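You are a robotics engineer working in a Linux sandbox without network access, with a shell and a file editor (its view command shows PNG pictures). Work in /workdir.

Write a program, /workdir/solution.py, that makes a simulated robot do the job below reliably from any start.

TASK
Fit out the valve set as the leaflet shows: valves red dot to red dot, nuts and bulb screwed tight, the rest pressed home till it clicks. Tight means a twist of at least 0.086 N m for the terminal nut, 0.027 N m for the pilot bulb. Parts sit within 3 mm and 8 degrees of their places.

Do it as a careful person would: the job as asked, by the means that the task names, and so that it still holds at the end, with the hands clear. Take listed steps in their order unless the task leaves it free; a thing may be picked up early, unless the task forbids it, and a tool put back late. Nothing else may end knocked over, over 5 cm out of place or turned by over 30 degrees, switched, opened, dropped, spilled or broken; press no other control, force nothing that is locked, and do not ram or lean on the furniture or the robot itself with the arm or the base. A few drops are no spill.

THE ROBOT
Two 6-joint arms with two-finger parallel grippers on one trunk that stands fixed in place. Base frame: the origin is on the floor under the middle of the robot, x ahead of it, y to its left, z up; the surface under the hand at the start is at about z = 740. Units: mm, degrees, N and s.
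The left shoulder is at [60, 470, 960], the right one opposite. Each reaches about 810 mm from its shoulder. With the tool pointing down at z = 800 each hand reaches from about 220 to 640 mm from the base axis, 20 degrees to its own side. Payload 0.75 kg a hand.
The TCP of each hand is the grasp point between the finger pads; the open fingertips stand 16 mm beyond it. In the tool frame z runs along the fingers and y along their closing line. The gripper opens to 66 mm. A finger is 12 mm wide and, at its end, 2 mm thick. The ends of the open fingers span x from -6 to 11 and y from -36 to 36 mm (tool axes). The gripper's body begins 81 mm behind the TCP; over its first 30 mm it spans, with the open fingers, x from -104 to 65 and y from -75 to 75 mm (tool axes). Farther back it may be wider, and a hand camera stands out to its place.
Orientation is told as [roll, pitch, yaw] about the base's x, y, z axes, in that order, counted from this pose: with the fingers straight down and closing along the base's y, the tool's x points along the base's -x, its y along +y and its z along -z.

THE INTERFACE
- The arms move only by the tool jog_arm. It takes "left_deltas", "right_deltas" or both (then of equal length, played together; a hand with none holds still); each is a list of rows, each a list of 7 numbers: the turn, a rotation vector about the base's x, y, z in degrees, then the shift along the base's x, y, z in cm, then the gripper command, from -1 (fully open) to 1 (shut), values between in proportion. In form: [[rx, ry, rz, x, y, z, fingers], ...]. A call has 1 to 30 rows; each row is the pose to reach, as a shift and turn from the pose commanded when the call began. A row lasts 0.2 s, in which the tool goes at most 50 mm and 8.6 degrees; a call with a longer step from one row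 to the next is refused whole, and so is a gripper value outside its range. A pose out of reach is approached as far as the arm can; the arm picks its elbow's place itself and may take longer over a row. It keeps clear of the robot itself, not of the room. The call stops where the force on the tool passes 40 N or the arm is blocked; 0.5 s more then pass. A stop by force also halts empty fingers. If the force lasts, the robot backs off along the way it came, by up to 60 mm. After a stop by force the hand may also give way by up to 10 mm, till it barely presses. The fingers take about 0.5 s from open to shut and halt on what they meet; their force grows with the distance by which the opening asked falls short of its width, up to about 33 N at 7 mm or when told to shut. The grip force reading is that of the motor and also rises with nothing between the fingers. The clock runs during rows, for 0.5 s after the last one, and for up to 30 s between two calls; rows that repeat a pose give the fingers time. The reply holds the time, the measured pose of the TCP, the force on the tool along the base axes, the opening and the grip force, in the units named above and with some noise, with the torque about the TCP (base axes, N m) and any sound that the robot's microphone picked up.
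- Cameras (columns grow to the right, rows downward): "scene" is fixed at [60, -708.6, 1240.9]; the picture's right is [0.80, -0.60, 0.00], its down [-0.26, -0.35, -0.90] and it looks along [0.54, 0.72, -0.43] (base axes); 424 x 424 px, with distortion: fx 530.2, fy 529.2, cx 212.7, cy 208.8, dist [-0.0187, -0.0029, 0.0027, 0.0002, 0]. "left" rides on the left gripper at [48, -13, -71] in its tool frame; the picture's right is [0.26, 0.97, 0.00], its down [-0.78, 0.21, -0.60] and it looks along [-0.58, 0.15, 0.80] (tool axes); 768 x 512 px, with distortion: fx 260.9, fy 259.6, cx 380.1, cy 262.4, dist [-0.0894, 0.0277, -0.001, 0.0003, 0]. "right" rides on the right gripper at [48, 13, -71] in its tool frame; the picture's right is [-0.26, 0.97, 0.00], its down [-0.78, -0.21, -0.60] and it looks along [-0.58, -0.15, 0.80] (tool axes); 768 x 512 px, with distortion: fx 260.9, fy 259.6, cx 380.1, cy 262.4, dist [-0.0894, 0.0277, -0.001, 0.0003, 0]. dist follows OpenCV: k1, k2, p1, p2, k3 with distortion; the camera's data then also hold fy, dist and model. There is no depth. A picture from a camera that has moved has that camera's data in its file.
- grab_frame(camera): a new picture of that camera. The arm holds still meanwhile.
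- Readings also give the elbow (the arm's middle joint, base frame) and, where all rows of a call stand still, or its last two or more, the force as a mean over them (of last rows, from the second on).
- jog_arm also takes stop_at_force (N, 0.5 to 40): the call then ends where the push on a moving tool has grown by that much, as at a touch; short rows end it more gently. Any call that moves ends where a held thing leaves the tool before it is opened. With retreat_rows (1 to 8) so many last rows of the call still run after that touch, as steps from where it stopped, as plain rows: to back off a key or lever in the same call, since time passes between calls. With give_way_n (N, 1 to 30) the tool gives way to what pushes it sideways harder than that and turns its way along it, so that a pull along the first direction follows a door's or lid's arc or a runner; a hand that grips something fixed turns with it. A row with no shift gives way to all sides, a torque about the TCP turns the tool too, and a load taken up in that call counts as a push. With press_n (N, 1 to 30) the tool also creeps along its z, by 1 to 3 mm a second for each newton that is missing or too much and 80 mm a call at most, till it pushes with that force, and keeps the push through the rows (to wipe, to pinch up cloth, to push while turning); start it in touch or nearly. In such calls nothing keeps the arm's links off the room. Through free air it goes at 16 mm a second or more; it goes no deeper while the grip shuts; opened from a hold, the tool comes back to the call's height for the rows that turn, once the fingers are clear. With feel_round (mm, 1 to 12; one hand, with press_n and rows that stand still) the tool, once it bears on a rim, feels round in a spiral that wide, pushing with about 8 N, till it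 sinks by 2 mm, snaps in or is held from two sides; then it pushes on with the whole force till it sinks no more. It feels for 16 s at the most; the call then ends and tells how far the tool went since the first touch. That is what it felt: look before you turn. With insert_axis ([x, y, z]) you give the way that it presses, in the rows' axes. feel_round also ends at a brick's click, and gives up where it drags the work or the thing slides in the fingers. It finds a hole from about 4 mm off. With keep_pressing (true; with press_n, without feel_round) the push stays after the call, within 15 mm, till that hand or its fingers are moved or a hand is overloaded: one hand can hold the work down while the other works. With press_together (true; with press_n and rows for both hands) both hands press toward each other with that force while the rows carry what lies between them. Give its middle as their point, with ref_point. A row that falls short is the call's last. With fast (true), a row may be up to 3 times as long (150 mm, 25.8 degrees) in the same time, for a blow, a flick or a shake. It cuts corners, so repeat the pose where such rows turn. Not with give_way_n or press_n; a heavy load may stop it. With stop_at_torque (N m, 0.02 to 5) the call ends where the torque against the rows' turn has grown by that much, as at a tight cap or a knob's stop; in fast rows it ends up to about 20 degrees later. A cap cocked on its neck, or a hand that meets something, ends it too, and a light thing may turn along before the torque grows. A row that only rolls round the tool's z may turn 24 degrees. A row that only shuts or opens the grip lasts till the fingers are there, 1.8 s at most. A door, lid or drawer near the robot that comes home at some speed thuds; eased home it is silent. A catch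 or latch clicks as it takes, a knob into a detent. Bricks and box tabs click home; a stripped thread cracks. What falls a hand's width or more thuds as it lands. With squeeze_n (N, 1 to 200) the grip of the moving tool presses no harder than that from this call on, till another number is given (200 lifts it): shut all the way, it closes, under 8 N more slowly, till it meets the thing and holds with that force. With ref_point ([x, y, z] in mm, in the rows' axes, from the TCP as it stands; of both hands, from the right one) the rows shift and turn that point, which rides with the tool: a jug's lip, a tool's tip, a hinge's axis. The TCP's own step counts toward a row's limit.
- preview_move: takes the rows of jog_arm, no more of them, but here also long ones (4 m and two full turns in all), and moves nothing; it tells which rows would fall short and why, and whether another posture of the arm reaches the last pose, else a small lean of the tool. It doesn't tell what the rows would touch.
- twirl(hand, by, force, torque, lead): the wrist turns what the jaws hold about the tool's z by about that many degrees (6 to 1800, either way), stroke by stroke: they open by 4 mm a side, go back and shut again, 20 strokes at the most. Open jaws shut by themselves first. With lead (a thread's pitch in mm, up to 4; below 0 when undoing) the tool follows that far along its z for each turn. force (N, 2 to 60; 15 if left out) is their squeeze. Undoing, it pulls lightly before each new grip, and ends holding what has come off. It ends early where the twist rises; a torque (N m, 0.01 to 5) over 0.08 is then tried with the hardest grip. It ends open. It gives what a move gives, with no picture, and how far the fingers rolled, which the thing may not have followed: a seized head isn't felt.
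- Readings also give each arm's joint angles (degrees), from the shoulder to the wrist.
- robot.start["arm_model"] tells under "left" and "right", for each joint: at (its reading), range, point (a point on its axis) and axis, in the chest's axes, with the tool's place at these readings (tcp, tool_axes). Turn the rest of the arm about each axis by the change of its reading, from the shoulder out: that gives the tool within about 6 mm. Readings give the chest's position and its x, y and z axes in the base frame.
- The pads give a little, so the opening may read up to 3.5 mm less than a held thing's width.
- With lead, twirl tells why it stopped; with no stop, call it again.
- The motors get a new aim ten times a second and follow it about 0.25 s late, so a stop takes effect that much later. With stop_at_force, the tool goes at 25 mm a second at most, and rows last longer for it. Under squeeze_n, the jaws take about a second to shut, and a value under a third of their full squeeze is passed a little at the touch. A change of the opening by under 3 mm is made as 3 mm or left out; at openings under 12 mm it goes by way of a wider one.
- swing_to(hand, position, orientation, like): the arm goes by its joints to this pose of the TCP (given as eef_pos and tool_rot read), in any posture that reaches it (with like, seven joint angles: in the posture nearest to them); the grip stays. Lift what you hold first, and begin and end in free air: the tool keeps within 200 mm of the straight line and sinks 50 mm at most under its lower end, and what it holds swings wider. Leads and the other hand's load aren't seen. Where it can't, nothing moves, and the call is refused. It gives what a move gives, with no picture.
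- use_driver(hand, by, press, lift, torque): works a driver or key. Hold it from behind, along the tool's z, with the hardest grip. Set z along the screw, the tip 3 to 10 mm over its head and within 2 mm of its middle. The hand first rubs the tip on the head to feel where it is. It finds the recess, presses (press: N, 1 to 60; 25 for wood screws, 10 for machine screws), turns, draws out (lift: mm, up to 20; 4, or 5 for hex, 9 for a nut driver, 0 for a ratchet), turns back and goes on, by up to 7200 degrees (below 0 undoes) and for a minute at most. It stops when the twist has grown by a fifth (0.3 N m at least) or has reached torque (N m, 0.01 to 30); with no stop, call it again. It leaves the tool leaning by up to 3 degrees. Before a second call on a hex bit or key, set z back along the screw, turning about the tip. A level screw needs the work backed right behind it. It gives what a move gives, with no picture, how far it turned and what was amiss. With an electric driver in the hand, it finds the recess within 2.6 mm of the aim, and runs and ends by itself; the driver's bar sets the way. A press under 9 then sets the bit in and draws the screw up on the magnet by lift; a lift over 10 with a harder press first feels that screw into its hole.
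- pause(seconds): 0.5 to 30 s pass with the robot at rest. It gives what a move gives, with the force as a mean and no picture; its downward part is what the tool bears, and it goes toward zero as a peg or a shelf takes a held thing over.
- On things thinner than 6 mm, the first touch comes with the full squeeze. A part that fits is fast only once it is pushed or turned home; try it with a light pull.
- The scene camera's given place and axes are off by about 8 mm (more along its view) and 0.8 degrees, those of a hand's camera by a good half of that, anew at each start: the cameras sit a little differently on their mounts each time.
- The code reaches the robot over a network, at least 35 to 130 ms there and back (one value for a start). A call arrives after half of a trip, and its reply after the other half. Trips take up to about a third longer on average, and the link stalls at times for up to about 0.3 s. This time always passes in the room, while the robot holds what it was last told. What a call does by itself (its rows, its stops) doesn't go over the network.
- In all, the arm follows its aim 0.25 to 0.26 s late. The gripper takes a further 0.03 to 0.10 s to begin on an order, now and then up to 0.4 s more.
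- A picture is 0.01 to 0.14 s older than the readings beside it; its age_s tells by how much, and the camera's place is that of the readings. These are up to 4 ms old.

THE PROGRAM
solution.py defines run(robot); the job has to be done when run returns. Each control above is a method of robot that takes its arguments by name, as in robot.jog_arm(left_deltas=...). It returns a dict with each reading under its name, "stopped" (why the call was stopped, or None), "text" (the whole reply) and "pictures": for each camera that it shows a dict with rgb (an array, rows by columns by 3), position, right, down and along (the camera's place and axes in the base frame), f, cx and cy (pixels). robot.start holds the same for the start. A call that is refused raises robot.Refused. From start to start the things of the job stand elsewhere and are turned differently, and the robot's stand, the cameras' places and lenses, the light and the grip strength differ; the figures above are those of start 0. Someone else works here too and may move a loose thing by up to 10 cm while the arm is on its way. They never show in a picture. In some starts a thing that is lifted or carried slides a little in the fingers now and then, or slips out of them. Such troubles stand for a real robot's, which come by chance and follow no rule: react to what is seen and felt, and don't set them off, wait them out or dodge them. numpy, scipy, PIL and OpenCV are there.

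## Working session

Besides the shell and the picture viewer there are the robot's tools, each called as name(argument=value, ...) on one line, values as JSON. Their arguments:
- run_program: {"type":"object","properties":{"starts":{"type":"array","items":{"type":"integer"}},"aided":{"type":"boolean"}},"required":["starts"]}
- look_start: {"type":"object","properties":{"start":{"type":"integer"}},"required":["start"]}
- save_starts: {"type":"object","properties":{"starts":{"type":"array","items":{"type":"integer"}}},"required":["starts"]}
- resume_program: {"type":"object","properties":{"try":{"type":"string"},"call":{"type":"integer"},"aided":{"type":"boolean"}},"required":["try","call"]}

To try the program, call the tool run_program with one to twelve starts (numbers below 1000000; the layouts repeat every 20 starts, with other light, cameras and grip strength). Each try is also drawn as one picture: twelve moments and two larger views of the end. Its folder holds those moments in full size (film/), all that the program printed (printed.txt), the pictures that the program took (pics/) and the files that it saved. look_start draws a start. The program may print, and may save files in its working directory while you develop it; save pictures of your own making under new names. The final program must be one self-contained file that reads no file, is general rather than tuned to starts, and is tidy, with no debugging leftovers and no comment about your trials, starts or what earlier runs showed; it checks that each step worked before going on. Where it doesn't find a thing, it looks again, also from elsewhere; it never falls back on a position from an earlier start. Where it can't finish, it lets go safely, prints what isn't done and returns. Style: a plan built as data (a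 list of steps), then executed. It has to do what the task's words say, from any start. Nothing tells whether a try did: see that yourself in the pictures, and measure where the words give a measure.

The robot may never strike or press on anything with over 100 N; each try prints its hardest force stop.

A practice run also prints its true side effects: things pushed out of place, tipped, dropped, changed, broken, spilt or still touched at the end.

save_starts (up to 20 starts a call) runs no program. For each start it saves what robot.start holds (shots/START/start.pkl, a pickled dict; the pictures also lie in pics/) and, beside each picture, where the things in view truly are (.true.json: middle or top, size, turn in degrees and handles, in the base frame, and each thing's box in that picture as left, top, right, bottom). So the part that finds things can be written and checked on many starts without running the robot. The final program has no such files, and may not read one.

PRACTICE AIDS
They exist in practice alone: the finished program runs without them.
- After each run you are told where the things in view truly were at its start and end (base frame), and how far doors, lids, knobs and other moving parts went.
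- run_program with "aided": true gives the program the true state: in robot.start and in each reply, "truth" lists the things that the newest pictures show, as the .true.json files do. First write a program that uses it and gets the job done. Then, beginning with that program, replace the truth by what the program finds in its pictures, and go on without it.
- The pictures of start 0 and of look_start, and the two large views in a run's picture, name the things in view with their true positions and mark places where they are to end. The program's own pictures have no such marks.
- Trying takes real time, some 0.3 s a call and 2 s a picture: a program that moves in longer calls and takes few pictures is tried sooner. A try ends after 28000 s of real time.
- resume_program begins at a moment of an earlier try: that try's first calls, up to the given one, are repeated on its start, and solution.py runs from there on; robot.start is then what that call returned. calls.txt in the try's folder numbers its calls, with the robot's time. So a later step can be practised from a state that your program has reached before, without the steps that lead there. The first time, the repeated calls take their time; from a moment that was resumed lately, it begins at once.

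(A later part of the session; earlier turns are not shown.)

```bash
cd /workdir; cat src/20_* src/30_*
```

```text
# ----------------------------------------------------------------------------------------
# Pictures, and fitting a shape's pose to the edges in a picture
# ----------------------------------------------------------------------------------------
class Picture:
    def __init__(self, data):
        self.rgb = np.ascontiguousarray(data['rgb'])
        self.image = cv2.GaussianBlur(self.rgb.astype('f4'), (0, 0), 0.6)
        self.focus = np.array([data['f'], data.get('fy', data['f'])], float)
        self.centre = np.array([data['cx'], data['cy']], float)
        self.lens = np.array(data.get('dist', np.zeros(5)), float)
        self.size = np.array(self.rgb.shape[1::-1])
        u, _, v = np.linalg.svd(np.array([data['right'], data['down'], data['along']], float).T)
        self.told = pose(data['position'], u @ v)
        self._maps = None

    def project(self, points):
        depth = np.maximum(points[..., 2], 1e-3)
        x, y = np.clip(points[..., 0] / depth, -9, 9), np.clip(points[..., 1] / depth, -9, 9)
        k1, k2, p1, p2, k3 = self.lens
        r = x * x + y * y
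        near = np.minimum(r, 5)
        scale = 1 + near * (k1 + near * (k2 + near * k3))
        bent = np.stack([x * scale + 2 * p1 * x * y + p2 * (r + 2 * x * x),
                         y * scale + 2 * p2 * x * y + p1 * (r + 2 * y * y)], -1)
        return bent * self.focus + self.centre

    def rays(self, pixels):
        matrix = np.array([[self.focus[0], 0, self.centre[0]], [0, self.focus[1], self.centre[1]], [0, 0, 1]])
        flat = cv2.undistortPointsIter(np.array(pixels, float).reshape(-1, 1, 2), matrix, self.lens,
                                       None, None, (cv2.TERM_CRITERIA_COUNT, 12, 0))[:, 0]
        return unit(np.c_[flat, np.ones(len(flat))])

    def shows(self, pixels, margin=4):
        return ((pixels > margin) & (pixels < self.size - 1 - margin)).all(-1)

    def sample(self, pixels):
        pixels = pixels.astype('f4')
        return cv2.remap(self.image, pixels[..., 0], pixels[..., 1], cv2.INTER_LINEAR,
                         borderMode=cv2.BORDER_REPLICATE)

    def edge_maps(self):
        """At half size, for 8 directions: how clear an edge across that direction is, spread out a little."""
        if self._maps is None:
            small = cv2.resize(self.image, None, fx=0.5, fy=0.5, interpolation=cv2.INTER_AREA)
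            small = np.log(small + 25)
            gx, gy = (cv2.Sobel(small, cv2.CV_32F, *d, scale=0.25) for d in ((1, 0), (0, 1)))
            xx, yy, xy = (cv2.transform(g, np.ones((1, 3), 'f4')) for g in (gx * gx, gy * gy, gx * gy))
            power = xx + yy + 1e-9
            strength = power / (power + 0.05)
            maps = []
            for a in np.arange(8) * np.pi / 8:
                c, s = float(np.cos(a)), float(np.sin(a))
                fitting = np.square(np.square((xx * (c * c) + yy * (s * s) + xy * (2 * c * s)) / power))
                clear = cv2.GaussianBlur(cv2.dilate(strength * fitting, np.ones((2, 2), 'u1')), (0, 0), 0.9)
                maps.append(clear - cv2.blur(clear, (15, 15)) * 0.8)
            self._maps = np.array(maps)
        return self._maps


class Outline:
    """The edge points of a shape that the camera should see, with the colours expected on both sides."""

    def __init__(self, picture, shape, at, others, up, spacing=4.0, margin=4):
        self.picture, self.at = picture, at
        rows = shape.contour(inverse(at)[:3, 3])
        points, tangents = carry(at, rows[:, :3]), rows[:, 3:6] @ at[:3, :3].T
        pixels = picture.project(points)
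        along = (picture.project(points + 0.05 * tangents) - pixels) * 20
        step = np.linalg.norm(along, axis=1)
        steep = np.linalg.norm(np.cross(unit(tangents), unit(points)), axis=1) > 0.2
        stride = np.clip(np.round(spacing / np.maximum(step, 1e-3)), 1, 9)
        index = np.nonzero((points[:, 2] > 10) & picture.shows(pixels, margin) & steep
                           & (rows[:, 7] % stride == stride // 2))[0]
        points, tangents, count = points[index], tangents[index], len(index)
        distance = np.linalg.norm(points, axis=1)
        aside = unit(np.cross(points, tangents)) * (1.3 * distance / picture.focus[0])[:, None]
        sight = Sight([(shape, at)] + others)
        reach, which, facing = sight.cast(unit(np.r_[points - aside, points + aside]))
        colours = sight.colours(which, facing, up).reshape(2, count, 3)
        steady = np.where(which >= 0, sight.solids[which, 7], BENCH[3]).reshape(2, count).min(0)
        reach, which, facing = reach.reshape(2, count), which.reshape(2, count), facing.reshape(2, count, 3)
        own = (which >= 0) & (which < sight.first[1])
        slack = 1.0 + 0.03 * distance
        touching = own & (abs(reach - distance) < np.where(which == rows[index, 6], 3 * slack, slack))
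        covered = ~own & (reach < distance - slack)
        crease = (facing[0] * facing[1]).sum(1) < 0.85
        jump = abs(np.minimum(reach[0], 1e4) - np.minimum(reach[1], 1e4)) > 3 * slack
        differ = abs(colours[0] - colours[1]).max(1) > 12
        keep = touching.any(0) & ~covered.any(0) & (crease | jump | differ)
        index = index[keep]
        self.points, self.pixels, self.count = rows[index, :3], pixels[index], len(index)
        normal = unit(along[index][:, ::-1] * [-1, 1])
        toward = picture.project(points[keep] + aside[keep]) - self.pixels
        self.normal = normal * np.sign((normal * toward).sum(1))[:, None]
        colours = colours[:, keep]
        change = (colours[1] - colours[0]) / (colours.mean((0, 2))[:, None] + 25)
        self.change = unit(change)
        contrast = np.linalg.norm(change, axis=1)
        self.sure = np.clip((contrast - 0.25) / 0.35, 0, 1) * steady[keep]
        self.weight = np.clip(0.35 + contrast, 0, 1)

    def motion(self):
        """How each point's pixel moves with a twist of the shape: count x 2 x 6."""
        points = carry(self.at, self.points)
        moves = [np.broadcast_to(axis, points.shape) for axis in self.at[:3, :3].T]
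        moves += [np.cross(axis, points - self.at[:3, 3]) * RAD for axis in self.at[:3, :3].T]
        moved = self.picture.project(points + 0.01 * np.array(moves))
        return ((moved - self.pixels) * 100).transpose(1, 2, 0)

    def edges(self, span):
        """Along each normal, within span pixels: the places of the edges found and their clearness."""
        offsets = np.arange(-span - 2, span + 3)
        line = self.pixels[:, None] + offsets[None, :, None] * self.normal[:, None]
        side = (self.normal[:, ::-1] * [-1, 1])[:, None]
        profile = (self.picture.sample(line + 0.8 * side) + self.picture.sample(line - 0.8 * side)) / 2
        change = profile[:, 2:] - profile[:, :-2]
        size = np.linalg.norm(change, axis=2)
        agreeing = np.maximum(np.einsum('nkj,nj->nk', change, self.change), 0)
        value = self.sure[:, None] * agreeing + (1 - self.sure[:, None]) * size
        before, here, after = value[:, :-2], value[:, 1:-1], value[:, 2:]
        peak = (here > before) & (here >= after)
        place = offsets[2:-2] + 0.5 * (before - after) / np.minimum(before - 2 * here + after, -1e-6) * peak
        relative = here / (profile[:, 2:-2].mean(2) + 25)
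        return place, peak * relative ** 2 / (relative ** 2 + 0.16 ** 2) * np.minimum(1, 0.7 + 0.6 * relative)


@dataclass
class Fit:
    at: np.ndarray
    information: np.ndarray
    support: float
    count: int
    score: float
    outline: Outline = None

    def noise(self):
        return np.linalg.inv(self.information + 1e-4 * np.eye(6)) + np.diag([0.08] * 3 + [0.04] * 3) ** 2


def search(picture, shape, at, spread, others, up, tries=500, keep=3, seed=0):
    """Coarse search round a pose; the columns of spread are twists of one standard deviation."""
    outline = Outline(picture, shape, at, others, up, spacing=6.0)
    if outline.count < 12:
        return [at]
    random = np.random.default_rng(seed)
    use = np.sort(random.permutation(outline.count)[:260])
    maps = picture.edge_maps()
    motion = (outline.motion()[use] @ spread / 2).astype('f4')
    start = (outline.pixels[use] / 2 + 0.75).astype('f4')
    plane = np.round(np.arctan2(*outline.normal[use].T[::-1]) / np.pi * 8).astype(int) % 8
    weight = (outline.weight[use] / outline.weight[use].sum()).astype('f4')
    height, width = maps.shape[1:]

    def merit(steps):
        steps = steps.astype('f4')
        x = np.clip(start[:, 0] + steps @ motion[:, 0].T, 0, width - 1).astype(int)
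        y = np.clip(start[:, 1] + steps @ motion[:, 1].T, 0, height - 1).astype(int)
        return maps.ravel()[(plane * height + y) * width + x] @ weight - 0.004 * (steps ** 2).sum(1)

    rates, basis = np.linalg.eigh(np.einsum('nij,nik->jk', motion, motion) / len(use))
    rates = np.sqrt(np.maximum(rates, 1e-9))
    steps = random.normal(size=(2 * tries, len(rates))) * np.where(np.arange(len(rates)) >= len(rates) - 2, 1.3, 0.6)
    steps = np.r_[steps @ basis.T, np.zeros((1, len(rates)))]
    values = merit(steps)
    for pixels, parents in ((1.8, 24), (1.3, 16), (0.9, 12), (0.6, 8)):
        best, order = [], np.argsort(-values)[:tries // 2]
        spots = steps[order] @ basis * rates
        free = np.ones(len(order), bool)
        while free.any() and len(best) < parents:
            k = free.argmax()
            best.append(order[k])
            free &= np.linalg.norm(spots - spots[k], axis=1) > 1.6
        brood = random.normal(size=(len(best), tries // 2 // len(best), len(rates))) * np.minimum(pixels / rates, 0.7)
        brood[:, 0] = 0
        steps = steps[best][:, None] + brood @ basis.T
        values = merit(steps.reshape(-1, len(rates)))
        winners = values.reshape(len(best), -1).argmax(1)
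        steps, values = steps[np.arange(len(best)), winners], values.reshape(len(best), -1).max(1)
    order = np.argsort(-values)[:keep]
    return [twisted(at, spread @ steps[k]) for k in order if values[k] > 0.8 * values.max() or k == order[0]]


def refine(picture, shape, at, prior, spread, others, up, rounds=((6, 2.5), (3, 1.0))):
    """Pulls a pose onto the edges; it is held toward prior by spread, and moves only within spread."""
    fit = Fit(at, np.zeros((6, 6)), 0.0, 0, 0.0)
    for span, width in rounds:
        outline = Outline(picture, shape, at, others, up)
        if outline.count < 8:
            return Fit(at, np.zeros((6, 6)), 0.0, outline.count, 0.0)
        place, clear = outline.edges(span)
        full = np.einsum('ni,nij->nj', outline.normal, outline.motion())
        slope = full @ spread
        before = np.linalg.lstsq(spread, twist_between(prior, at), rcond=None)[0]
        step, rows = np.zeros(spread.shape[1]), np.arange(outline.count)
        share = min(1.0, (40 / outline.count) ** 0.6)
        for sigma in np.geomspace(width, 0.8, 6):
            likely = clear * np.exp(-0.5 * ((place - (slope @ step)[:, None]) / sigma) ** 2)
            best = likely.argmax(1)
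            found, value = place[rows, best], likely[rows, best]
            trust = outline.weight * value * value / (likely.sum(1) + 0.08)
            weight = trust * share / (0.5 * sigma) ** 2
            step = np.linalg.solve((slope.T * weight) @ slope + np.eye(len(step)), (slope.T * weight) @ found - before)
        at = twisted(at, spread @ step)
        support = float(value @ outline.weight / outline.weight.sum())
        score = float((value - 0.2) @ outline.weight) * share - 0.25 * float((before + step) @ (before + step))
        fit = Fit(at, (full.T * weight) @ full, support, outline.count, score, outline)
        note('trust', fit, trust)
    return fit


def locate(picture, shape, prior, spread, others, up, tries=500, seed=0):
    starts = search(picture, shape, prior, spread, others, up, tries, seed=seed)
    fits = [refine(picture, shape, at, prior, spread, others, up, ((6, 2.5),)) for at in starts]
    return refine(picture, shape, max(fits, key=lambda f: f.score).at, prior, spread, others, up, ((3, 1.2),))


# ----------------------------------------------------------------------------------------
# The things of the job. Each one's frame lies in the middle of its underside, z up.
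# A colour is red, green, blue and how far it can be relied on.
# ----------------------------------------------------------------------------------------
BENCH, BEECH, WALNUT = (155, 120, 92, 0.5), (198, 148, 98, 1), (75, 40, 28, 0.6)
MAROON, BLACK, CHARCOAL, HOLE = (78, 46, 43, 0.6), (38, 37, 39, 0.8), (28, 27, 30, 1), (12, 12, 12, 1)
NICKEL, BRASS, COPPER, MIRROR = (185, 180, 175, 0.8), (200, 150, 55, 0.7), (175, 80, 42, 0.8), (130, 110, 90, 0)
CHINA, IVORY, OPAL, BAKELITE = (205, 195, 185, 1), (205, 190, 165, 1), (220, 208, 200, 1), (50, 42, 38, 0.8)
RED, ORANGE, BLUE = (215, 60, 55, 1), (215, 100, 50, 1), (70, 90, 170, 0.8)
GREEN, YELLOW, CRIMSON = (50, 115, 65, 1), (185, 155, 55, 1), (150, 45, 45, 1)

PANEL = 52.3
VALVE_PINS = ((-8, -2), (8, -2), (0, 9), (0, -9))


def around(middle, half):
    return middle - half, middle + half


def case_shape():
    shape, sockets = Shape(), PANEL + 13
    shape.box((-154, 154), (-99, 99), (0, 12), WALNUT, gap=12, rounded=3)
    shape.hull(list(itertools.product((-147, 147), (-92, 92), (12, PANEL - 3))), WALNUT)
    shape.box((-145.1, 145.1), (-90.4, 90.4), (PANEL - 3, PANEL), MAROON, gap=6, rounded=3, foot=False)
    for place in itertools.product((-140, 140), (-84.4, 84.4)):
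        shape.disc(place, 2.6, PANEL + 0.5, NICKEL)
    for x in (-108, -36, 36, 108):
        shape.box(around(x, 19.1), (37.8, 79.9), (PANEL, sockets), BLACK, rounded=3, gap=3)
        for dx, dy in VALVE_PINS:
            shape.disc((x + dx, 62.3 + dy), 4.03, sockets, NICKEL)
        shape.disc((x, 42.5), 2.9, sockets, RED)
    for x in (-120, -74, -28, 78):
        shape.box(around(x, 8.15), around(2, 17.15), (PANEL, sockets), BLACK, rounded=2, gap=3)
        for y in around(2, 9):
            shape.disc((x, y), 4.03, sockets, NICKEL)
    for x in around(26, 16.5):
        shape.box(around(x, 3), around(2, 6.56), (PANEL, PANEL + 3.7), BRASS)
        for y in around(2, 7.93):
            shape.box(around(x, 3), around(y, 1.37), (PANEL, PANEL + 10), BRASS)
    shape.lathe((124, 2), [(11.1, PANEL), (11.1, PANEL + 2.6)], CHINA)
    shape.lathe((124, 2), [(8.45, PANEL + 2.6), (8.45, PANEL + 12.7)], BRASS)
    for place, top in (((-115, -58), 21.5), ((-57, -58), 21.5), ((-4, -60), 13.75), ((34, -60), 13.75)):
        shape.lathe(place, [(8.05, PANEL), (8.05, PANEL + 1.9)], NICKEL, [1])
        shape.lathe(place, [(2.9, PANEL + 1.9), (2.9, PANEL + top - 2), (2.06, PANEL + top)], BRASS, [0, 2])
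    for place in ((80, -60), (126, -60)):
        shape.lathe(place, [(8, PANEL), (8, PANEL + 11.6)], BRASS)
        shape.lathe(place, [(2.48, PANEL + 11.6), (2.48, PANEL + 21.8), (1.6, PANEL + 22.8)], BRASS, [2])
    return shape.done()


def board_shape():
    shape = Shape().box((-59.7, 59.9), (-121.9, 126.8), (0, 8), BEECH, gap=4)
    shape.lathe((34, -19), [(11.05, 8), (11.05, 17.4)], BEECH, [1])
    for side in (-1, 1):
        shape.box(around(32.1 + side * 7.5, 4.45), around(31, 23), (8, 21.3), BEECH, gap=4)
        shape.box(around(-25.9, 20), around(30.9 + side * 7.75, 1.95), (8, 10.6), BEECH, gap=4, foot=False)
        for y in around(-19, 9):
            shape.box(around(-26 + side * 14, 4.75), around(y, 2.9), (8, 15.6), BEECH, gap=4, foot=False)
    return shape.done()


def rack_shape():
    shape = Shape().box((-63.1, 57.1), (-125.1, 125.1), (0, 8), BEECH, gap=6)
    for x in ((-63.1, -38.9), (-27.2, 14), (35.7, 57.1)):
        shape.box(x, (-125.1, 125.1), (8, 18.8), BEECH, gap=4, foot=False)
    return shape.done()


def resistor_shape():
    shape, frame = Shape(), pose((0, 0, 6), ry(90))
    shape.lathe(frame, [(6.08, -13.9), (6.08, 13.9)], ORANGE, [])
    for ends in ((-21.1, -13.9), (13.9, 21.1)):
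        shape.lathe(frame, [(5.95, z) for z in ends], NICKEL)
    return shape.done()


def bulb_shape():
    dome = [(8 * np.cos(a * RAD), 25.5 + 6 * np.sin(a * RAD)) for a in (0, 22, 45, 68, 85)]
    shape = Shape().lathe((0, 0), [(3.9, 0), (5.1, 1.3), (5.1, 12.5)], BRASS, [])
    return shape.lathe((0, 0), [(4.9, 12.5), (8, 16.1)] + dome, OPAL, []).done()


def strap_shape():
    shape, across = Shape(), (-6.05, 6.05)
    shape.box((-10.2, 10.2), across, (7.7, 9.1), COPPER, foot=False)
    for side in (-1, 1):
        shape.lathe((23 * side, 0), [(8.05, 0.8), (8.05, 1.6)], COPPER, [1], outline=False)
        shape.disc((23 * side, 0), 2.78, 1.6, (90, 65, 45, 0.3))
        shape.box(around(15.2 * side, 5), across, (0.8, 1.6), COPPER, foot=False)
        slope = ((10.2, 1.6), (8.7, 0.8), (10.2, 9.1), (8.7, 7.7))
        riser = shape.hull([(side * x, y, z) for x, z in slope for y in across], COPPER)
        for y in across:
            shape.line((10.2 * side, y, 1.6), (10.2 * side, y, 9.1), riser)
    return shape.done()


def nut_shape():
    return Shape().lathe((0, 0), [(9.35, 0), (9.35, 11.25)], BRASS).disc((0, 0), 2.68, 11.25, HOLE).done()


def knob_shape():
    return Shape().lathe((0, 0), [(10.4, 0), (10.4, 13.85), (8.05, 17.2)], IVORY).done()


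def wheel_shape():
    profile = [(24.25, 0), (24.25, 0.5), (14, 4.5), (14.1, 4.5), (14.15, 16.1), (12.45, 19.5)]
    return Shape().lathe((0, 0), profile, BLACK, [1, 5]).done()


def condenser_shape():
    shape = Shape().box((-8, 8), (-17, 17), (12.8, 44.9), IVORY, rounded=2)
    shape.box((-8.1, 8.1), (-17.1, 17.1), (33.3, 36.45), BLACK, rounded=2)
    for y in (-9, 9):
        shape.lathe((0, y), [(2, 0), (2, 12.8)], NICKEL, [0])
    return shape.done()


def coil_shape(colour):
    shape, frame = Shape(), pose((0, 0, 52), ry(90))
    shape.lathe(frame, [(25, -6.9), (25, 6.9)], colour)
    shape.lathe(frame, [(13.2, -7), (13.2, 7)], BAKELITE, outline=False)
    shape.box((-7, 7), (-15.6, 15.6), (12.2, 29.1), BAKELITE)
    for y in (-9, 9):
        shape.lathe((0, y), [(2, 0), (2, 12.2)], NICKEL, [0])
    return shape.done()


def valve_shape(colour):
    shape = Shape().lathe((0, 0), [(14.5, 12), (14.5, 36.5)], MIRROR)
    shape.lathe((0, 0), [(14.4, 36.5), (14.85, 43.6), (18.85, 56.15), (20.05, 69.2), (15.35, 79.4), (10.8, 83.4)],
                colour, [])
    shape.lathe((0, 0), [(2, 83.4), (1, 87)], colour, [], outline=False)
    shape.disc(pose((0, -10.47, 83.5), rx(23.5)), 2.77, 0.3, RED).disc(pose((0, -14.5, 23.1), rx(90)), 2.74, 0.1, RED)
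    for place in VALVE_PINS:
        shape.lathe(place, [(1.8, 0), (1.8, 12)], NICKEL, [0])
    return shape.done()


def finger_corners(side, width):
    """In the tool's frame: the corners of a finger's inner face, and those of its back."""
    inner = [(x, side * (width / 2 + 0.1 * (16.2 - z)), z)
             for x, z in ((7.93, 16.45), (-1.98, 16.55), (-29.44, -59), (18.64, -59), (18.64, -38))]
    back = [(x, side * (width / 2 + y), z)
            for x, y, z in ((7.93, 1.8, 16.45), (-1.98, 1.8, 16.55), (-29.44, 25, -59), (19.72, 25, -59),
                            (19.72, 28.7, -44))]
    return np.array(inner), np.array(back)


def jaws_shape(width):
    shape = Shape()
    for side in (-1, 1):
        inner, back = finger_corners(side, width)
        finger = shape.hull(np.r_[inner, back], CHARCOAL)
        for a, b, part, gap, trim in ((inner[1], inner[2], 0.85, 1, 1.5), (back[0], back[4], 0.85, 1, 1.5),
                                      (inner[0], inner[1], 1, 1, 1), (inner[0], inner[4], 0.8, 2, 1)):
            shape.line(a, a + part * (b - a), finger, gap, trim)
        shape.lathe(pose((16.26, side * width / 2, -49.04), rx(-90 * side)), [(10.49, 7.5), (10.49, 26.19)],
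                    CHARCOAL, [1], gap=0.7, outline=False)
        shape.hull([(x, side * (width / 2 + y), z) for x in (-17, 21) for y in (8, 26) for z in (-59, -75)], CHARCOAL)
    return shape.done()
```

```bash
cd /workdir; cat src/40_* src/50_*
```

```text
# ----------------------------------------------------------------------------------------
# The arms, as their readings tell them
# ----------------------------------------------------------------------------------------
DOWN = np.diag([-1.0, 1.0, -1.0])
UPPER_ARM, FOREARM, HAND = np.array([59.55, 0, 300]), 300.0, 199.75
CAMERA = np.array([48.1, -12.7, -70.8])                      # on the left gripper, in the tool's frame
JOINT_RANGE = np.array([[-165, -100, 10, -165, -100, -160], [165, 69.5, 172, 165, 120, 162]])
STIFFNESS = np.array([75, 260, 260, 75, 80, 11]) * RAD       # N m for a degree between aim and joint


class Trouble(Exception):
    """A step did not go as it should."""


class BadGrip(Trouble):
    """The part cannot be fitted the way it is held."""


SETBACKS = (Trouble, ValueError, cv2.error)                  # also a fit that breaks down on a poor picture


def rolled_near(q, near, limit):
    """A straight wrist lets the forearm's roll stand in for the hand's: keeps it within limit of that in near."""
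    excess = q[3] - np.clip(q[3], near[3] - limit, near[3] + limit)
    return q + np.array([0, 0, 0, -excess, 0, excess]) * (abs(q[4]) < 8)


class Arm:
    def __init__(self, robot, side, sounds):
        self.robot, self.side, self.sounds = robot, side, sounds
        self.sign = 1 if side == 'left' else -1
        self.shoulder = np.array([60.0, 470.0 * self.sign, 960.0])
        self.senses = np.array([-1, 1, 1, -1, 1, -1]) if side == 'left' else np.ones(6)
        self.read(robot.start)
        seen = inverse(self.told) @ Picture(robot.start['pictures'][side]).told
        self.mount = self.told_mount = pose(CAMERA * [1, self.sign, 1], seen[:3, :3])
        self.aim, self.offsets = self.joints, []
        self.fingers, self.held = 1 - self.width / 33, None

    def chain(self, q):
        """The tool's pose at these joint angles, with each joint's axis and a point on it."""
        upper = rz(q[0]) @ ry(q[1])
        fore = upper @ ry(q[2])
        rolled = fore @ rz(q[3])
        axes = rolled @ ry(q[4]) @ rz(q[5])
        elbow = self.shoulder + upper @ UPPER_ARM
        wrist = elbow + fore[:, 2] * FOREARM
        return (pose(wrist + axes[:, 2] * HAND, axes),
                np.array([UP, upper[:, 1], upper[:, 1], fore[:, 2], rolled[:, 1], axes[:, 2]]),
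                np.array([self.shoulder, self.shoulder, elbow, wrist, wrist, wrist]))

    def forward(self, q):
        return self.chain(q)[0]

    def jacobian(self, q, point):
        """The shift of a point on the tool and the tool's turn (base axes) for a degree of each joint."""
        _, axes, pivots = self.chain(q)
        return np.c_[np.cross(axes, point - pivots) * RAD, axes].T

    def stretch(self, tool):
        return norm(tool[:3, 3] - HAND * tool[:3, 2] - self.shoulder)

    def solve(self, tool, near):
        """The joint angles for a pose, elbow up, with the wrist posture that is nearer to near."""
        wrist = tool[:3, 3] - HAND * tool[:3, 2] - self.shoulder
        upper, length = norm(UPPER_ARM), norm(wrist)
        crank = np.arctan2(UPPER_ARM[0], UPPER_ARM[2]) / RAD
        cosines = [(upper ** 2 + length ** 2 - FOREARM ** 2) / (2 * upper * length),
                   (length ** 2 - upper ** 2 - FOREARM ** 2) / (2 * upper * FOREARM)]
        lift, bend = np.arccos(np.clip(cosines, -1, 1)) / RAD
        q = np.array([heading(wrist), angle_between(wrist, UP) - lift - crank, bend + crank, 0, 0, 0])
        rest = (rz(q[0]) @ ry(q[1] + q[2])).T @ tool[:3, :3]
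        q[3:] = heading(rest[:, 2]), angle_between(rest[:, 2], UP), heading((-rest[2, 0], rest[2, 1]))
        both = wrap(np.array([q, q * [1, 1, 1, 1, -1, 1] + [0, 0, 0, 180, 0, 180]]))
        return both[abs(both - near).sum(1).argmin()]

    def read(self, reply):
        get = lambda name: np.array(reply[f'{self.side}_{name}'], float)
        self.joints = get('joint angles')[[0, 1, 3, 4, 5, 6]] * self.senses
        self.width, self.force = float(get('grip_width')), get('ft_force')
        self.torque = get('wrist_torque')
        self.settle_reading(pose(get('eef_pos'),
                                 Rotation.from_euler('xyz', get('tool_rot'), degrees=True).as_matrix() @ DOWN))

    def settle_reading(self, told):
        """Brings the rounded joint angles into line with the told pose."""
        own = self.forward(self.joints)
        slope = self.jacobian(self.joints, own[:3, 3])
        miss = np.r_[told[:3, 3] - own[:3, 3], turn_of(told[:3, :3] @ own[:3, :3].T)]
        self.joints = self.joints + np.linalg.solve(slope.T @ slope + 0.5 * np.eye(6), slope.T @ miss)
        self.told = self.forward(self.joints)

    def listen(self, reply):
        self.sounds += [line for line in reply.get('text', '').lower().splitlines() if line.startswith('heard')]
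        return reply

    def take_picture(self):
        """A picture tells the arm's pose more finely than a reply does, but with a steady offset."""
        picture = Picture(self.listen(self.robot.grab_frame(camera=self.side))['pictures'][self.side])
        tool = picture.told @ inverse(self.told_mount)
        self.offsets.append((self.told - tool)[:3, 3])
        self.settle_reading(shifted(tool, np.median(self.offsets, axis=0)))
        return picture

    def order(self, control, aim, **arguments):
        """Gives an order that ends at aim and takes in the reply; returns why the arm stopped, if it did."""
        try:
            reply = self.listen(control(**arguments))
        except self.robot.Refused as refusal:
            raise Trouble(f'the {self.side} arm refused a move: {refusal}') from refusal
        self.read(reply)
        self.aim = self.joints - self.lag(self.joints, 0) if reply['stopped'] else rolled_near(aim, self.joints, 4)
        if self.held and self.width < 0.55 * self.held.kind.width:
            part, self.held = self.held, None
            raise Trouble(f'the {part.name} has left the fingers')
        return reply['stopped']

    def send(self, aims, **options):
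        """Plays one row for each set of joint aims; returns why the arm stopped, if it did."""
        for first in range(0, len(aims), 30):
            start, rows = self.forward(self.aim), []
            for aim in aims[first:first + 30]:
                tool = self.forward(aim)
                rows.append([*turn_of(tool[:3, :3] @ start[:3, :3].T).tolist(),
                             *((tool - start)[:3, 3] / 10).tolist(), float(self.fingers)])
            stopped = self.order(self.robot.jog_arm, aim, **{self.side + '_deltas': rows}, **options)
            if stopped:
                return stopped

    def swing(self, q):
        """Goes by the joints, which also makes the aim known exactly; where that is refused, goes by rows."""
        aim = q - self.lag(q, np.sign(q - self.joints) * (abs(q - self.joints) > 2))
        tool = self.forward(aim)
        angles = Rotation.from_matrix(tool[:3, :3] @ DOWN).as_euler('xyz', degrees=True)
        try:
            return self.order(self.robot.swing_to, aim, hand=self.side, position=tool[:3, 3].tolist(),
                              orientation=angles.tolist(), like=np.insert(aim * self.senses, 2, 0).tolist())
        except Trouble as trouble:
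            if not trouble.__cause__:
                raise
        return self.trace(np.linspace(self.joints, q, 2 + int(abs(q - self.joints).max() / 4))[1:])

    def lag(self, q, way):
        """Where the joints come to rest, counted from their aim, after moving that way (-1, 0 or 1)."""
        tool = self.forward(q)
        lever = norm((carry(tool, (0, 0, -100)) - self.shoulder)[:2]) / 500
        sag = np.array([0, 1.22 * lever, 0.57, 0, 0.03, 0])
        return sag - way * np.array([0.27, 0.32 + 0.45 * lever, 0.33, 0.08, 0.08, 0.22])

    def trace(self, path, push=0.0, rest=2):
        """Moves the joints themselves along a path, aiming beyond it by what they will trail; may push down."""
        ends = [self.lag(self.joints, way) for way in (1, -1)]
        way = np.clip((ends[1] + ends[0] - 2 * (self.joints - self.aim)) / (ends[1] - ends[0]), -1, 1)
        before, aims = self.joints, []
        for q in path:
            share = np.clip((q - before) / 0.15, -1, 1)
            way = way + abs(share) * (np.sign(share) - way)
            before = np.where(abs(share) == 1, q, before)
            aims.append(q - self.lag(q, way) + self.yielding(q, (0, 0, 0), -push * UP))
        return self.send(self.spaced(aims) + aims[-1:] * rest)

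    def spaced(self, aims):
        """The same way in steps that are short enough for a row."""
        result, ahead = [self.aim], list(aims)[::-1]
        while ahead:
            step = twist_between(self.forward(result[-1]), self.forward(ahead[-1]))
            if norm(step[:3]) < 42 and norm(step[3:]) < 7.8:
                result.append(ahead.pop())
            else:
                ahead.append((result[-1] + ahead[-1]) / 2)
        return result[1:]

    def yielding(self, q, point, force):
        """How far beyond q the joints are to aim for that point of the tool to exert this force."""
        return force @ self.jacobian(q, carry(self.forward(q), point))[:3] / RAD / 1000 / STIFFNESS

    def bear_down(self, q, point, force):
        aim = q - self.lag(q, np.array([0, 1, 0, 0, 0, 0])) + self.yielding(q, point, force)
        return self.send(self.spaced([(self.aim + aim) / 2, aim, aim]))

    def relax(self):
        """Aims the joints at where they are, so that the hand stays put when it lets go."""
        aim = self.joints - self.lag(self.joints, 0)
        return self.send(self.spaced([(self.aim + aim) / 2, aim]))

    def twist_about(self, point):
        """The torque on the tool about the upright through a point, in N m."""
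        return self.torque[2] + np.cross(self.told[:3, 3] - point, self.force)[2] / 1000

    def open(self, width, **options):
        self.fingers = float(np.clip(1 - width / 33, -1, 1))
        return self.send([self.aim], **options)
# ----------------------------------------------------------------------------------------
# Where things truly are. One Kalman filter holds the arms' reading errors and the places
# of the case, the board and the rack; each part rides on one of these or on a hand.
# ----------------------------------------------------------------------------------------
ARM_DOUBT = np.r_[0.5, 0.5, 0.5, 1.5, 1.5, 3.5, [3.0] * 3, [1.0] * 3, [0.3] * 3, [0.3] * 3, [0.12] * 3]
LOCAL = slice(15, 21)


@dataclass(eq=False)
class Thing:
    name: str
    shape: Shape
    parent: object = None
    at: np.ndarray = field(default_factory=pose)
    kind: object = None
    home: bool = False                  # clicked in or screwed tight
    stuck: bool = False                 # in its socket, but it would not go home
    lost: bool = False                  # not where it is thought to be
    searches: int = 0
    mirages: list = field(default_factory=list)     # places where it seemed to be, but was not


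def sweep(picture, camera, shape, at, radius, yaws, pitch=1.4, keep=6):
    """Slides and turns a shape over the table in a view from straight above; the likeliest (merit, pose) pairs."""
    middle, size = at[:3, 3], norm(shape.solids[:, :3].max(0) - shape.solids[:, :3].min(0)) / 2 + 40
    count = 2 * int((radius + size + 30) / pitch)
    view = pose(camera[:3, 3], np.diag([1.0, -1.0, -1.0]))
    focus = (camera[2, 3] - middle[2]) / pitch
    centre = count / 2 - carry(inverse(view), middle)[:2] / pitch
    rays = np.dstack([(np.indices((count, count)).T - centre) / focus, np.ones((count, count))]).astype('f4')
    pixels = picture.project(rays @ (view[:3, :3].T @ camera[:3, :3]).astype('f4'))
    top = Picture(dict(rgb=picture.sample(pixels).astype('u1'), f=focus, cx=centre[0], cy=centre[1],
                       position=view[:3, 3], right=view[:3, 0], down=view[:3, 1], along=view[:3, 2]))
    maps = top.edge_maps() * picture.shows(pixels, 8)[::2, ::2]
    steps = np.arange(-radius, radius + 1, 2.2 * pitch, dtype='f4')
    found = []
    for yaw in yaws:
        turned = pose(middle, rz(yaw) @ at[:3, :3])
        outline = Outline(top, shape, inverse(view) @ turned, [], -UP, spacing=5.0)
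        use = np.arange(0, outline.count, outline.count // 200 + 1)
        scale = focus / 2 / carry(outline.at, outline.points[use])[:, 2:]
        x, y = (np.clip(outline.pixels[use, k, None] / 2 + 0.25 + sign * scale * steps, 0, count // 2 - 1).astype(int)
                for k, sign in ((0, 1), (1, -1)))
        plane = np.round(np.arctan2(*outline.normal[use].T[::-1]) / np.pi * 8).astype(int) % 8
        merit = np.zeros((len(steps), len(steps)), 'f4')
        for k, weight in enumerate(outline.weight[use] / outline.weight[use].sum()):
            merit += weight * maps[plane[k]][y[k]][:, x[k]]
        peaks = np.argwhere(merit == cv2.dilate(merit, np.ones((5, 5), 'u1')))
        for row, column in peaks[np.argsort(-merit[tuple(peaks.T)])[:keep]]:
            found.append((merit[row, column], shifted(turned, (steps[column], steps[row], 0))))
    return sorted(found, key=lambda pair: -pair[0])[:keep]


class World:
    def __init__(self, robot, stands, parts):
        self.stands, self.parts, self.sounds = stands, parts, []
        self.arms = {side: Arm(robot, side, self.sounds) for side in ('left', 'right')}
        self.slots, self.last_look, doubts = {}, {}, []
        for owner in [*self.arms.values(), *stands.values()]:
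            doubt = ARM_DOUBT if isinstance(owner, Arm) else [100, 100, 0.5, 30]
            self.slots[owner] = np.arange(len(doubts), len(doubts) + len(doubt))
            doubts += list(doubt)
        self.state, self.variance = np.zeros(len(doubts)), np.diag(np.square(doubts))
        self.mount_fits = {arm: [] for arm in self.arms.values()}

    def clicked(self):
        return any('snap' in sound or 'click' in sound for sound in self.sounds)

    def tool(self, arm, q=None, state=None):
        """The tool's true pose at the joint readings q."""
        errors = (self.state if state is None else state)[self.slots[arm]]
        q = arm.joints if q is None else q
        return twisted(shifted(arm.forward(q + errors[:6]), errors[6:9]), errors[9:15] + errors[LOCAL])

    def joints(self, arm, tool, near=None):
        """The joint readings at which the tool truly has this pose."""
        errors = self.state[self.slots[arm]]
        plain = shifted(tool, -errors[6:9]) @ inverse(twisted(pose(), errors[9:15] + errors[LOCAL]))
        return arm.solve(plain, arm.joints if near is None else near) - errors[:6]

    def camera(self, arm, state=None):
        return self.tool(arm, state=state) @ arm.mount

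    def pose(self, thing, state=None):
        if isinstance(thing, Arm):
            return self.tool(thing, state=state)
        if thing in self.slots:
            x, y, z, yaw = (self.state if state is None else state)[self.slots[thing]]
            return pose(thing.at[:3, 3] + (x, y, z), rz(yaw) @ thing.at[:3, :3])
        return thing.at if thing.parent is None else self.pose(thing.parent, state) @ thing.at

    def attach(self, part, parent, at=None):
        """Lets a part, at that pose in the base frame, ride on another parent."""
        at = self.pose(part) if at is None else at
        part.parent, part.at = parent, at if parent is None else inverse(self.pose(parent)) @ at

    def laden(self, stand, without=None):
        riders = [(part.shape, part.at) for part in self.parts.values() if part.parent is stand and part is not without]
        return Shape.joined([(stand.shape, pose())] + riders)

    def others(self, arm, *left_out):
        """All that may hide or lie behind something, in the frame of the arm's camera."""
        into = inverse(self.camera(arm))
        things = [*self.stands.values(), *self.parts.values()]
        return [(jaws_shape(round(arm.width, 1)), inverse(arm.mount))] + [
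            (thing.shape, into @ self.pose(thing)) for thing in things
            if thing not in left_out and thing.parent not in left_out]

    def look(self, arm):
        """A new picture; the part of the arm's error that goes with its posture fades as it moves."""
        picture, local = arm.take_picture(), self.slots[arm][LOCAL]
        kept = 0.93 * np.exp(-norm(arm.joints - self.last_look.get(arm, arm.joints)) / 30)
        self.state[local] *= kept
        self.variance[local] *= kept
        self.variance[:, local] *= kept
        self.variance[local, local] += (1 - kept ** 2) * ARM_DOUBT[LOCAL] ** 2
        self.last_look[arm] = arm.joints
        return picture

    def calibrate(self, arm, picture):
        """Finds from the fingers' edges how the camera sits on its mount; tells whether it is sure."""
        prior, jaws, up = inverse(arm.told_mount), jaws_shape(round(arm.width, 1)), picture.told[2, :3]
        spread = adjoint(arm.told_mount) @ np.diag([3.5, 3.5, 6, 0.4, 0.4, 0.4])
        fits = self.mount_fits[arm]
        sure = any(fit.support > 0.7 for fit in fits)
        start = inverse(arm.mount) if sure else locate(picture, jaws, prior, spread, [], up, 2500, len(fits)).at
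        fit = refine(picture, jaws, start, prior, spread, [], up)
        fits.append(replace(fit, outline=None))
        best = max(fits, key=lambda f: f.support)
        use = [f for f in fits if f.support > best.support - 0.15 and norm(twist_between(best.at, f.at)) < 2]
        weights = [f.information + np.linalg.inv(spread @ spread.T) for f in use]
        pull = sum(weight @ twist_between(best.at, f.at) for weight, f in zip(weights, use))
        arm.mount = inverse(twisted(best.at, np.linalg.solve(sum(weights), pull)))
        return best.support > 0.7

    def _expect(self, arm, stand, state):
        """The stand's pose in the camera, and how its twist depends on the state."""
        seen = lambda s: inverse(self.camera(arm, s)) @ self.pose(stand, s)
        at, slope = seen(state), np.zeros((6, len(state)))
        for k in np.r_[self.slots[arm], self.slots[stand]]:
            slope[:, k] = twist_between(at, seen(state + 0.01 * (np.arange(len(state)) == k))) * 100
        return at, slope

    def _learn(self, arm, stand, fit):
        state, noise = self.state, fit.noise()
        for _ in range(3):
            at, slope = self._expect(arm, stand, state)
            gain = self.variance @ slope.T @ np.linalg.inv(slope @ self.variance @ slope.T + noise)
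            step = self.state + gain @ (twist_between(at, fit.at) + slope @ (state - self.state)) - state
            state = state + step
            if abs(step).max() < 0.5:
                break
        self.state, self.variance = state, self.variance - gain @ slope @ self.variance
        self.variance = (self.variance + self.variance.T) / 2

    def track(self, arm, picture, stand, without=None):
        """Fits a stand near where it is thought to be and learns from it; False if it is in view but not there."""
        at, slope = self._expect(arm, stand, self.state)
        shape, others = self.laden(stand, without), self.others(arm, stand)
        if without is not None and without.parent is stand:
            others.append((without.shape, at @ without.at))
        slots, best, variances = self.slots[stand], None, []
        for creep in (0.12, 0.6, 4.0):
            variances.append(self.variance.copy())
            variances[-1][slots, slots] += (creep * np.array([1, 1, 0, 0.35])) ** 2
        for variance in variances[::2]:
            spread = np.linalg.cholesky(2 * slope @ variance @ slope.T + np.diag([0.5] * 3 + [0.25] * 3) ** 2)
            fit = locate(picture, shape, at, spread, others, self.camera(arm)[2, :3])
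            note('track', picture, stand.name, fit, twist_between(at, fit.at))
            if fit.count < 60:
                return True
            if best is None or fit.support > best.support + 0.06:
                best = fit
            if best.support > 0.46:
                break
        if best.support < 0.28:
            return False
        miss = twist_between(at, best.at)
        for self.variance in variances:
            if miss @ np.linalg.solve(slope @ self.variance @ slope.T + best.noise(), miss) < 25:
                break
            note('creep')
        self._learn(arm, stand, best)
        return True

    def find(self, arm, picture, stand, radius, yaws):
        """Searches a picture widely for a stand, forgetting where it was; tells whether it was found."""
        camera, shape = self.camera(arm), self.laden(stand)
        others, fits = self.others(arm, *self.stands.values()), []
        for _, at in sweep(picture, camera, shape, self.pose(stand), radius, yaws):
            at = inverse(camera) @ at
            spread = np.diag([3.5, 3.5, 0, 1.8, 1.8, 2.2])
            spread[:3, 2] = 9 * unit(inverse(at)[:3, 3])
            fit = locate(picture, shape, at, spread, others, camera[2, :3])
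            fits.append(refine(picture, shape, fit.at, fit.at, spread, others, camera[2, :3]))
            if fits[-1].support > 0.55:
                break
        fit = max(fits, key=lambda f: f.support * (f.count >= 80))
        note('find', picture, stand.name, fit, [round(f.support, 2) for f in fits])
        if fit.support < 0.4 or fit.count < 80:
            return False
        at, slots = camera @ fit.at, self.slots[stand]
        stand.at = pose((*at[:2, 3], TABLE), rz(heading(at[:, 0])))
        slots = slots[[0, 1, 3]]
        self.state[slots], self.variance[slots], self.variance[:, slots] = 0, 0, 0
        self.variance[slots, slots] = 50 ** 2
        self._learn(arm, stand, fit)
        return True
```

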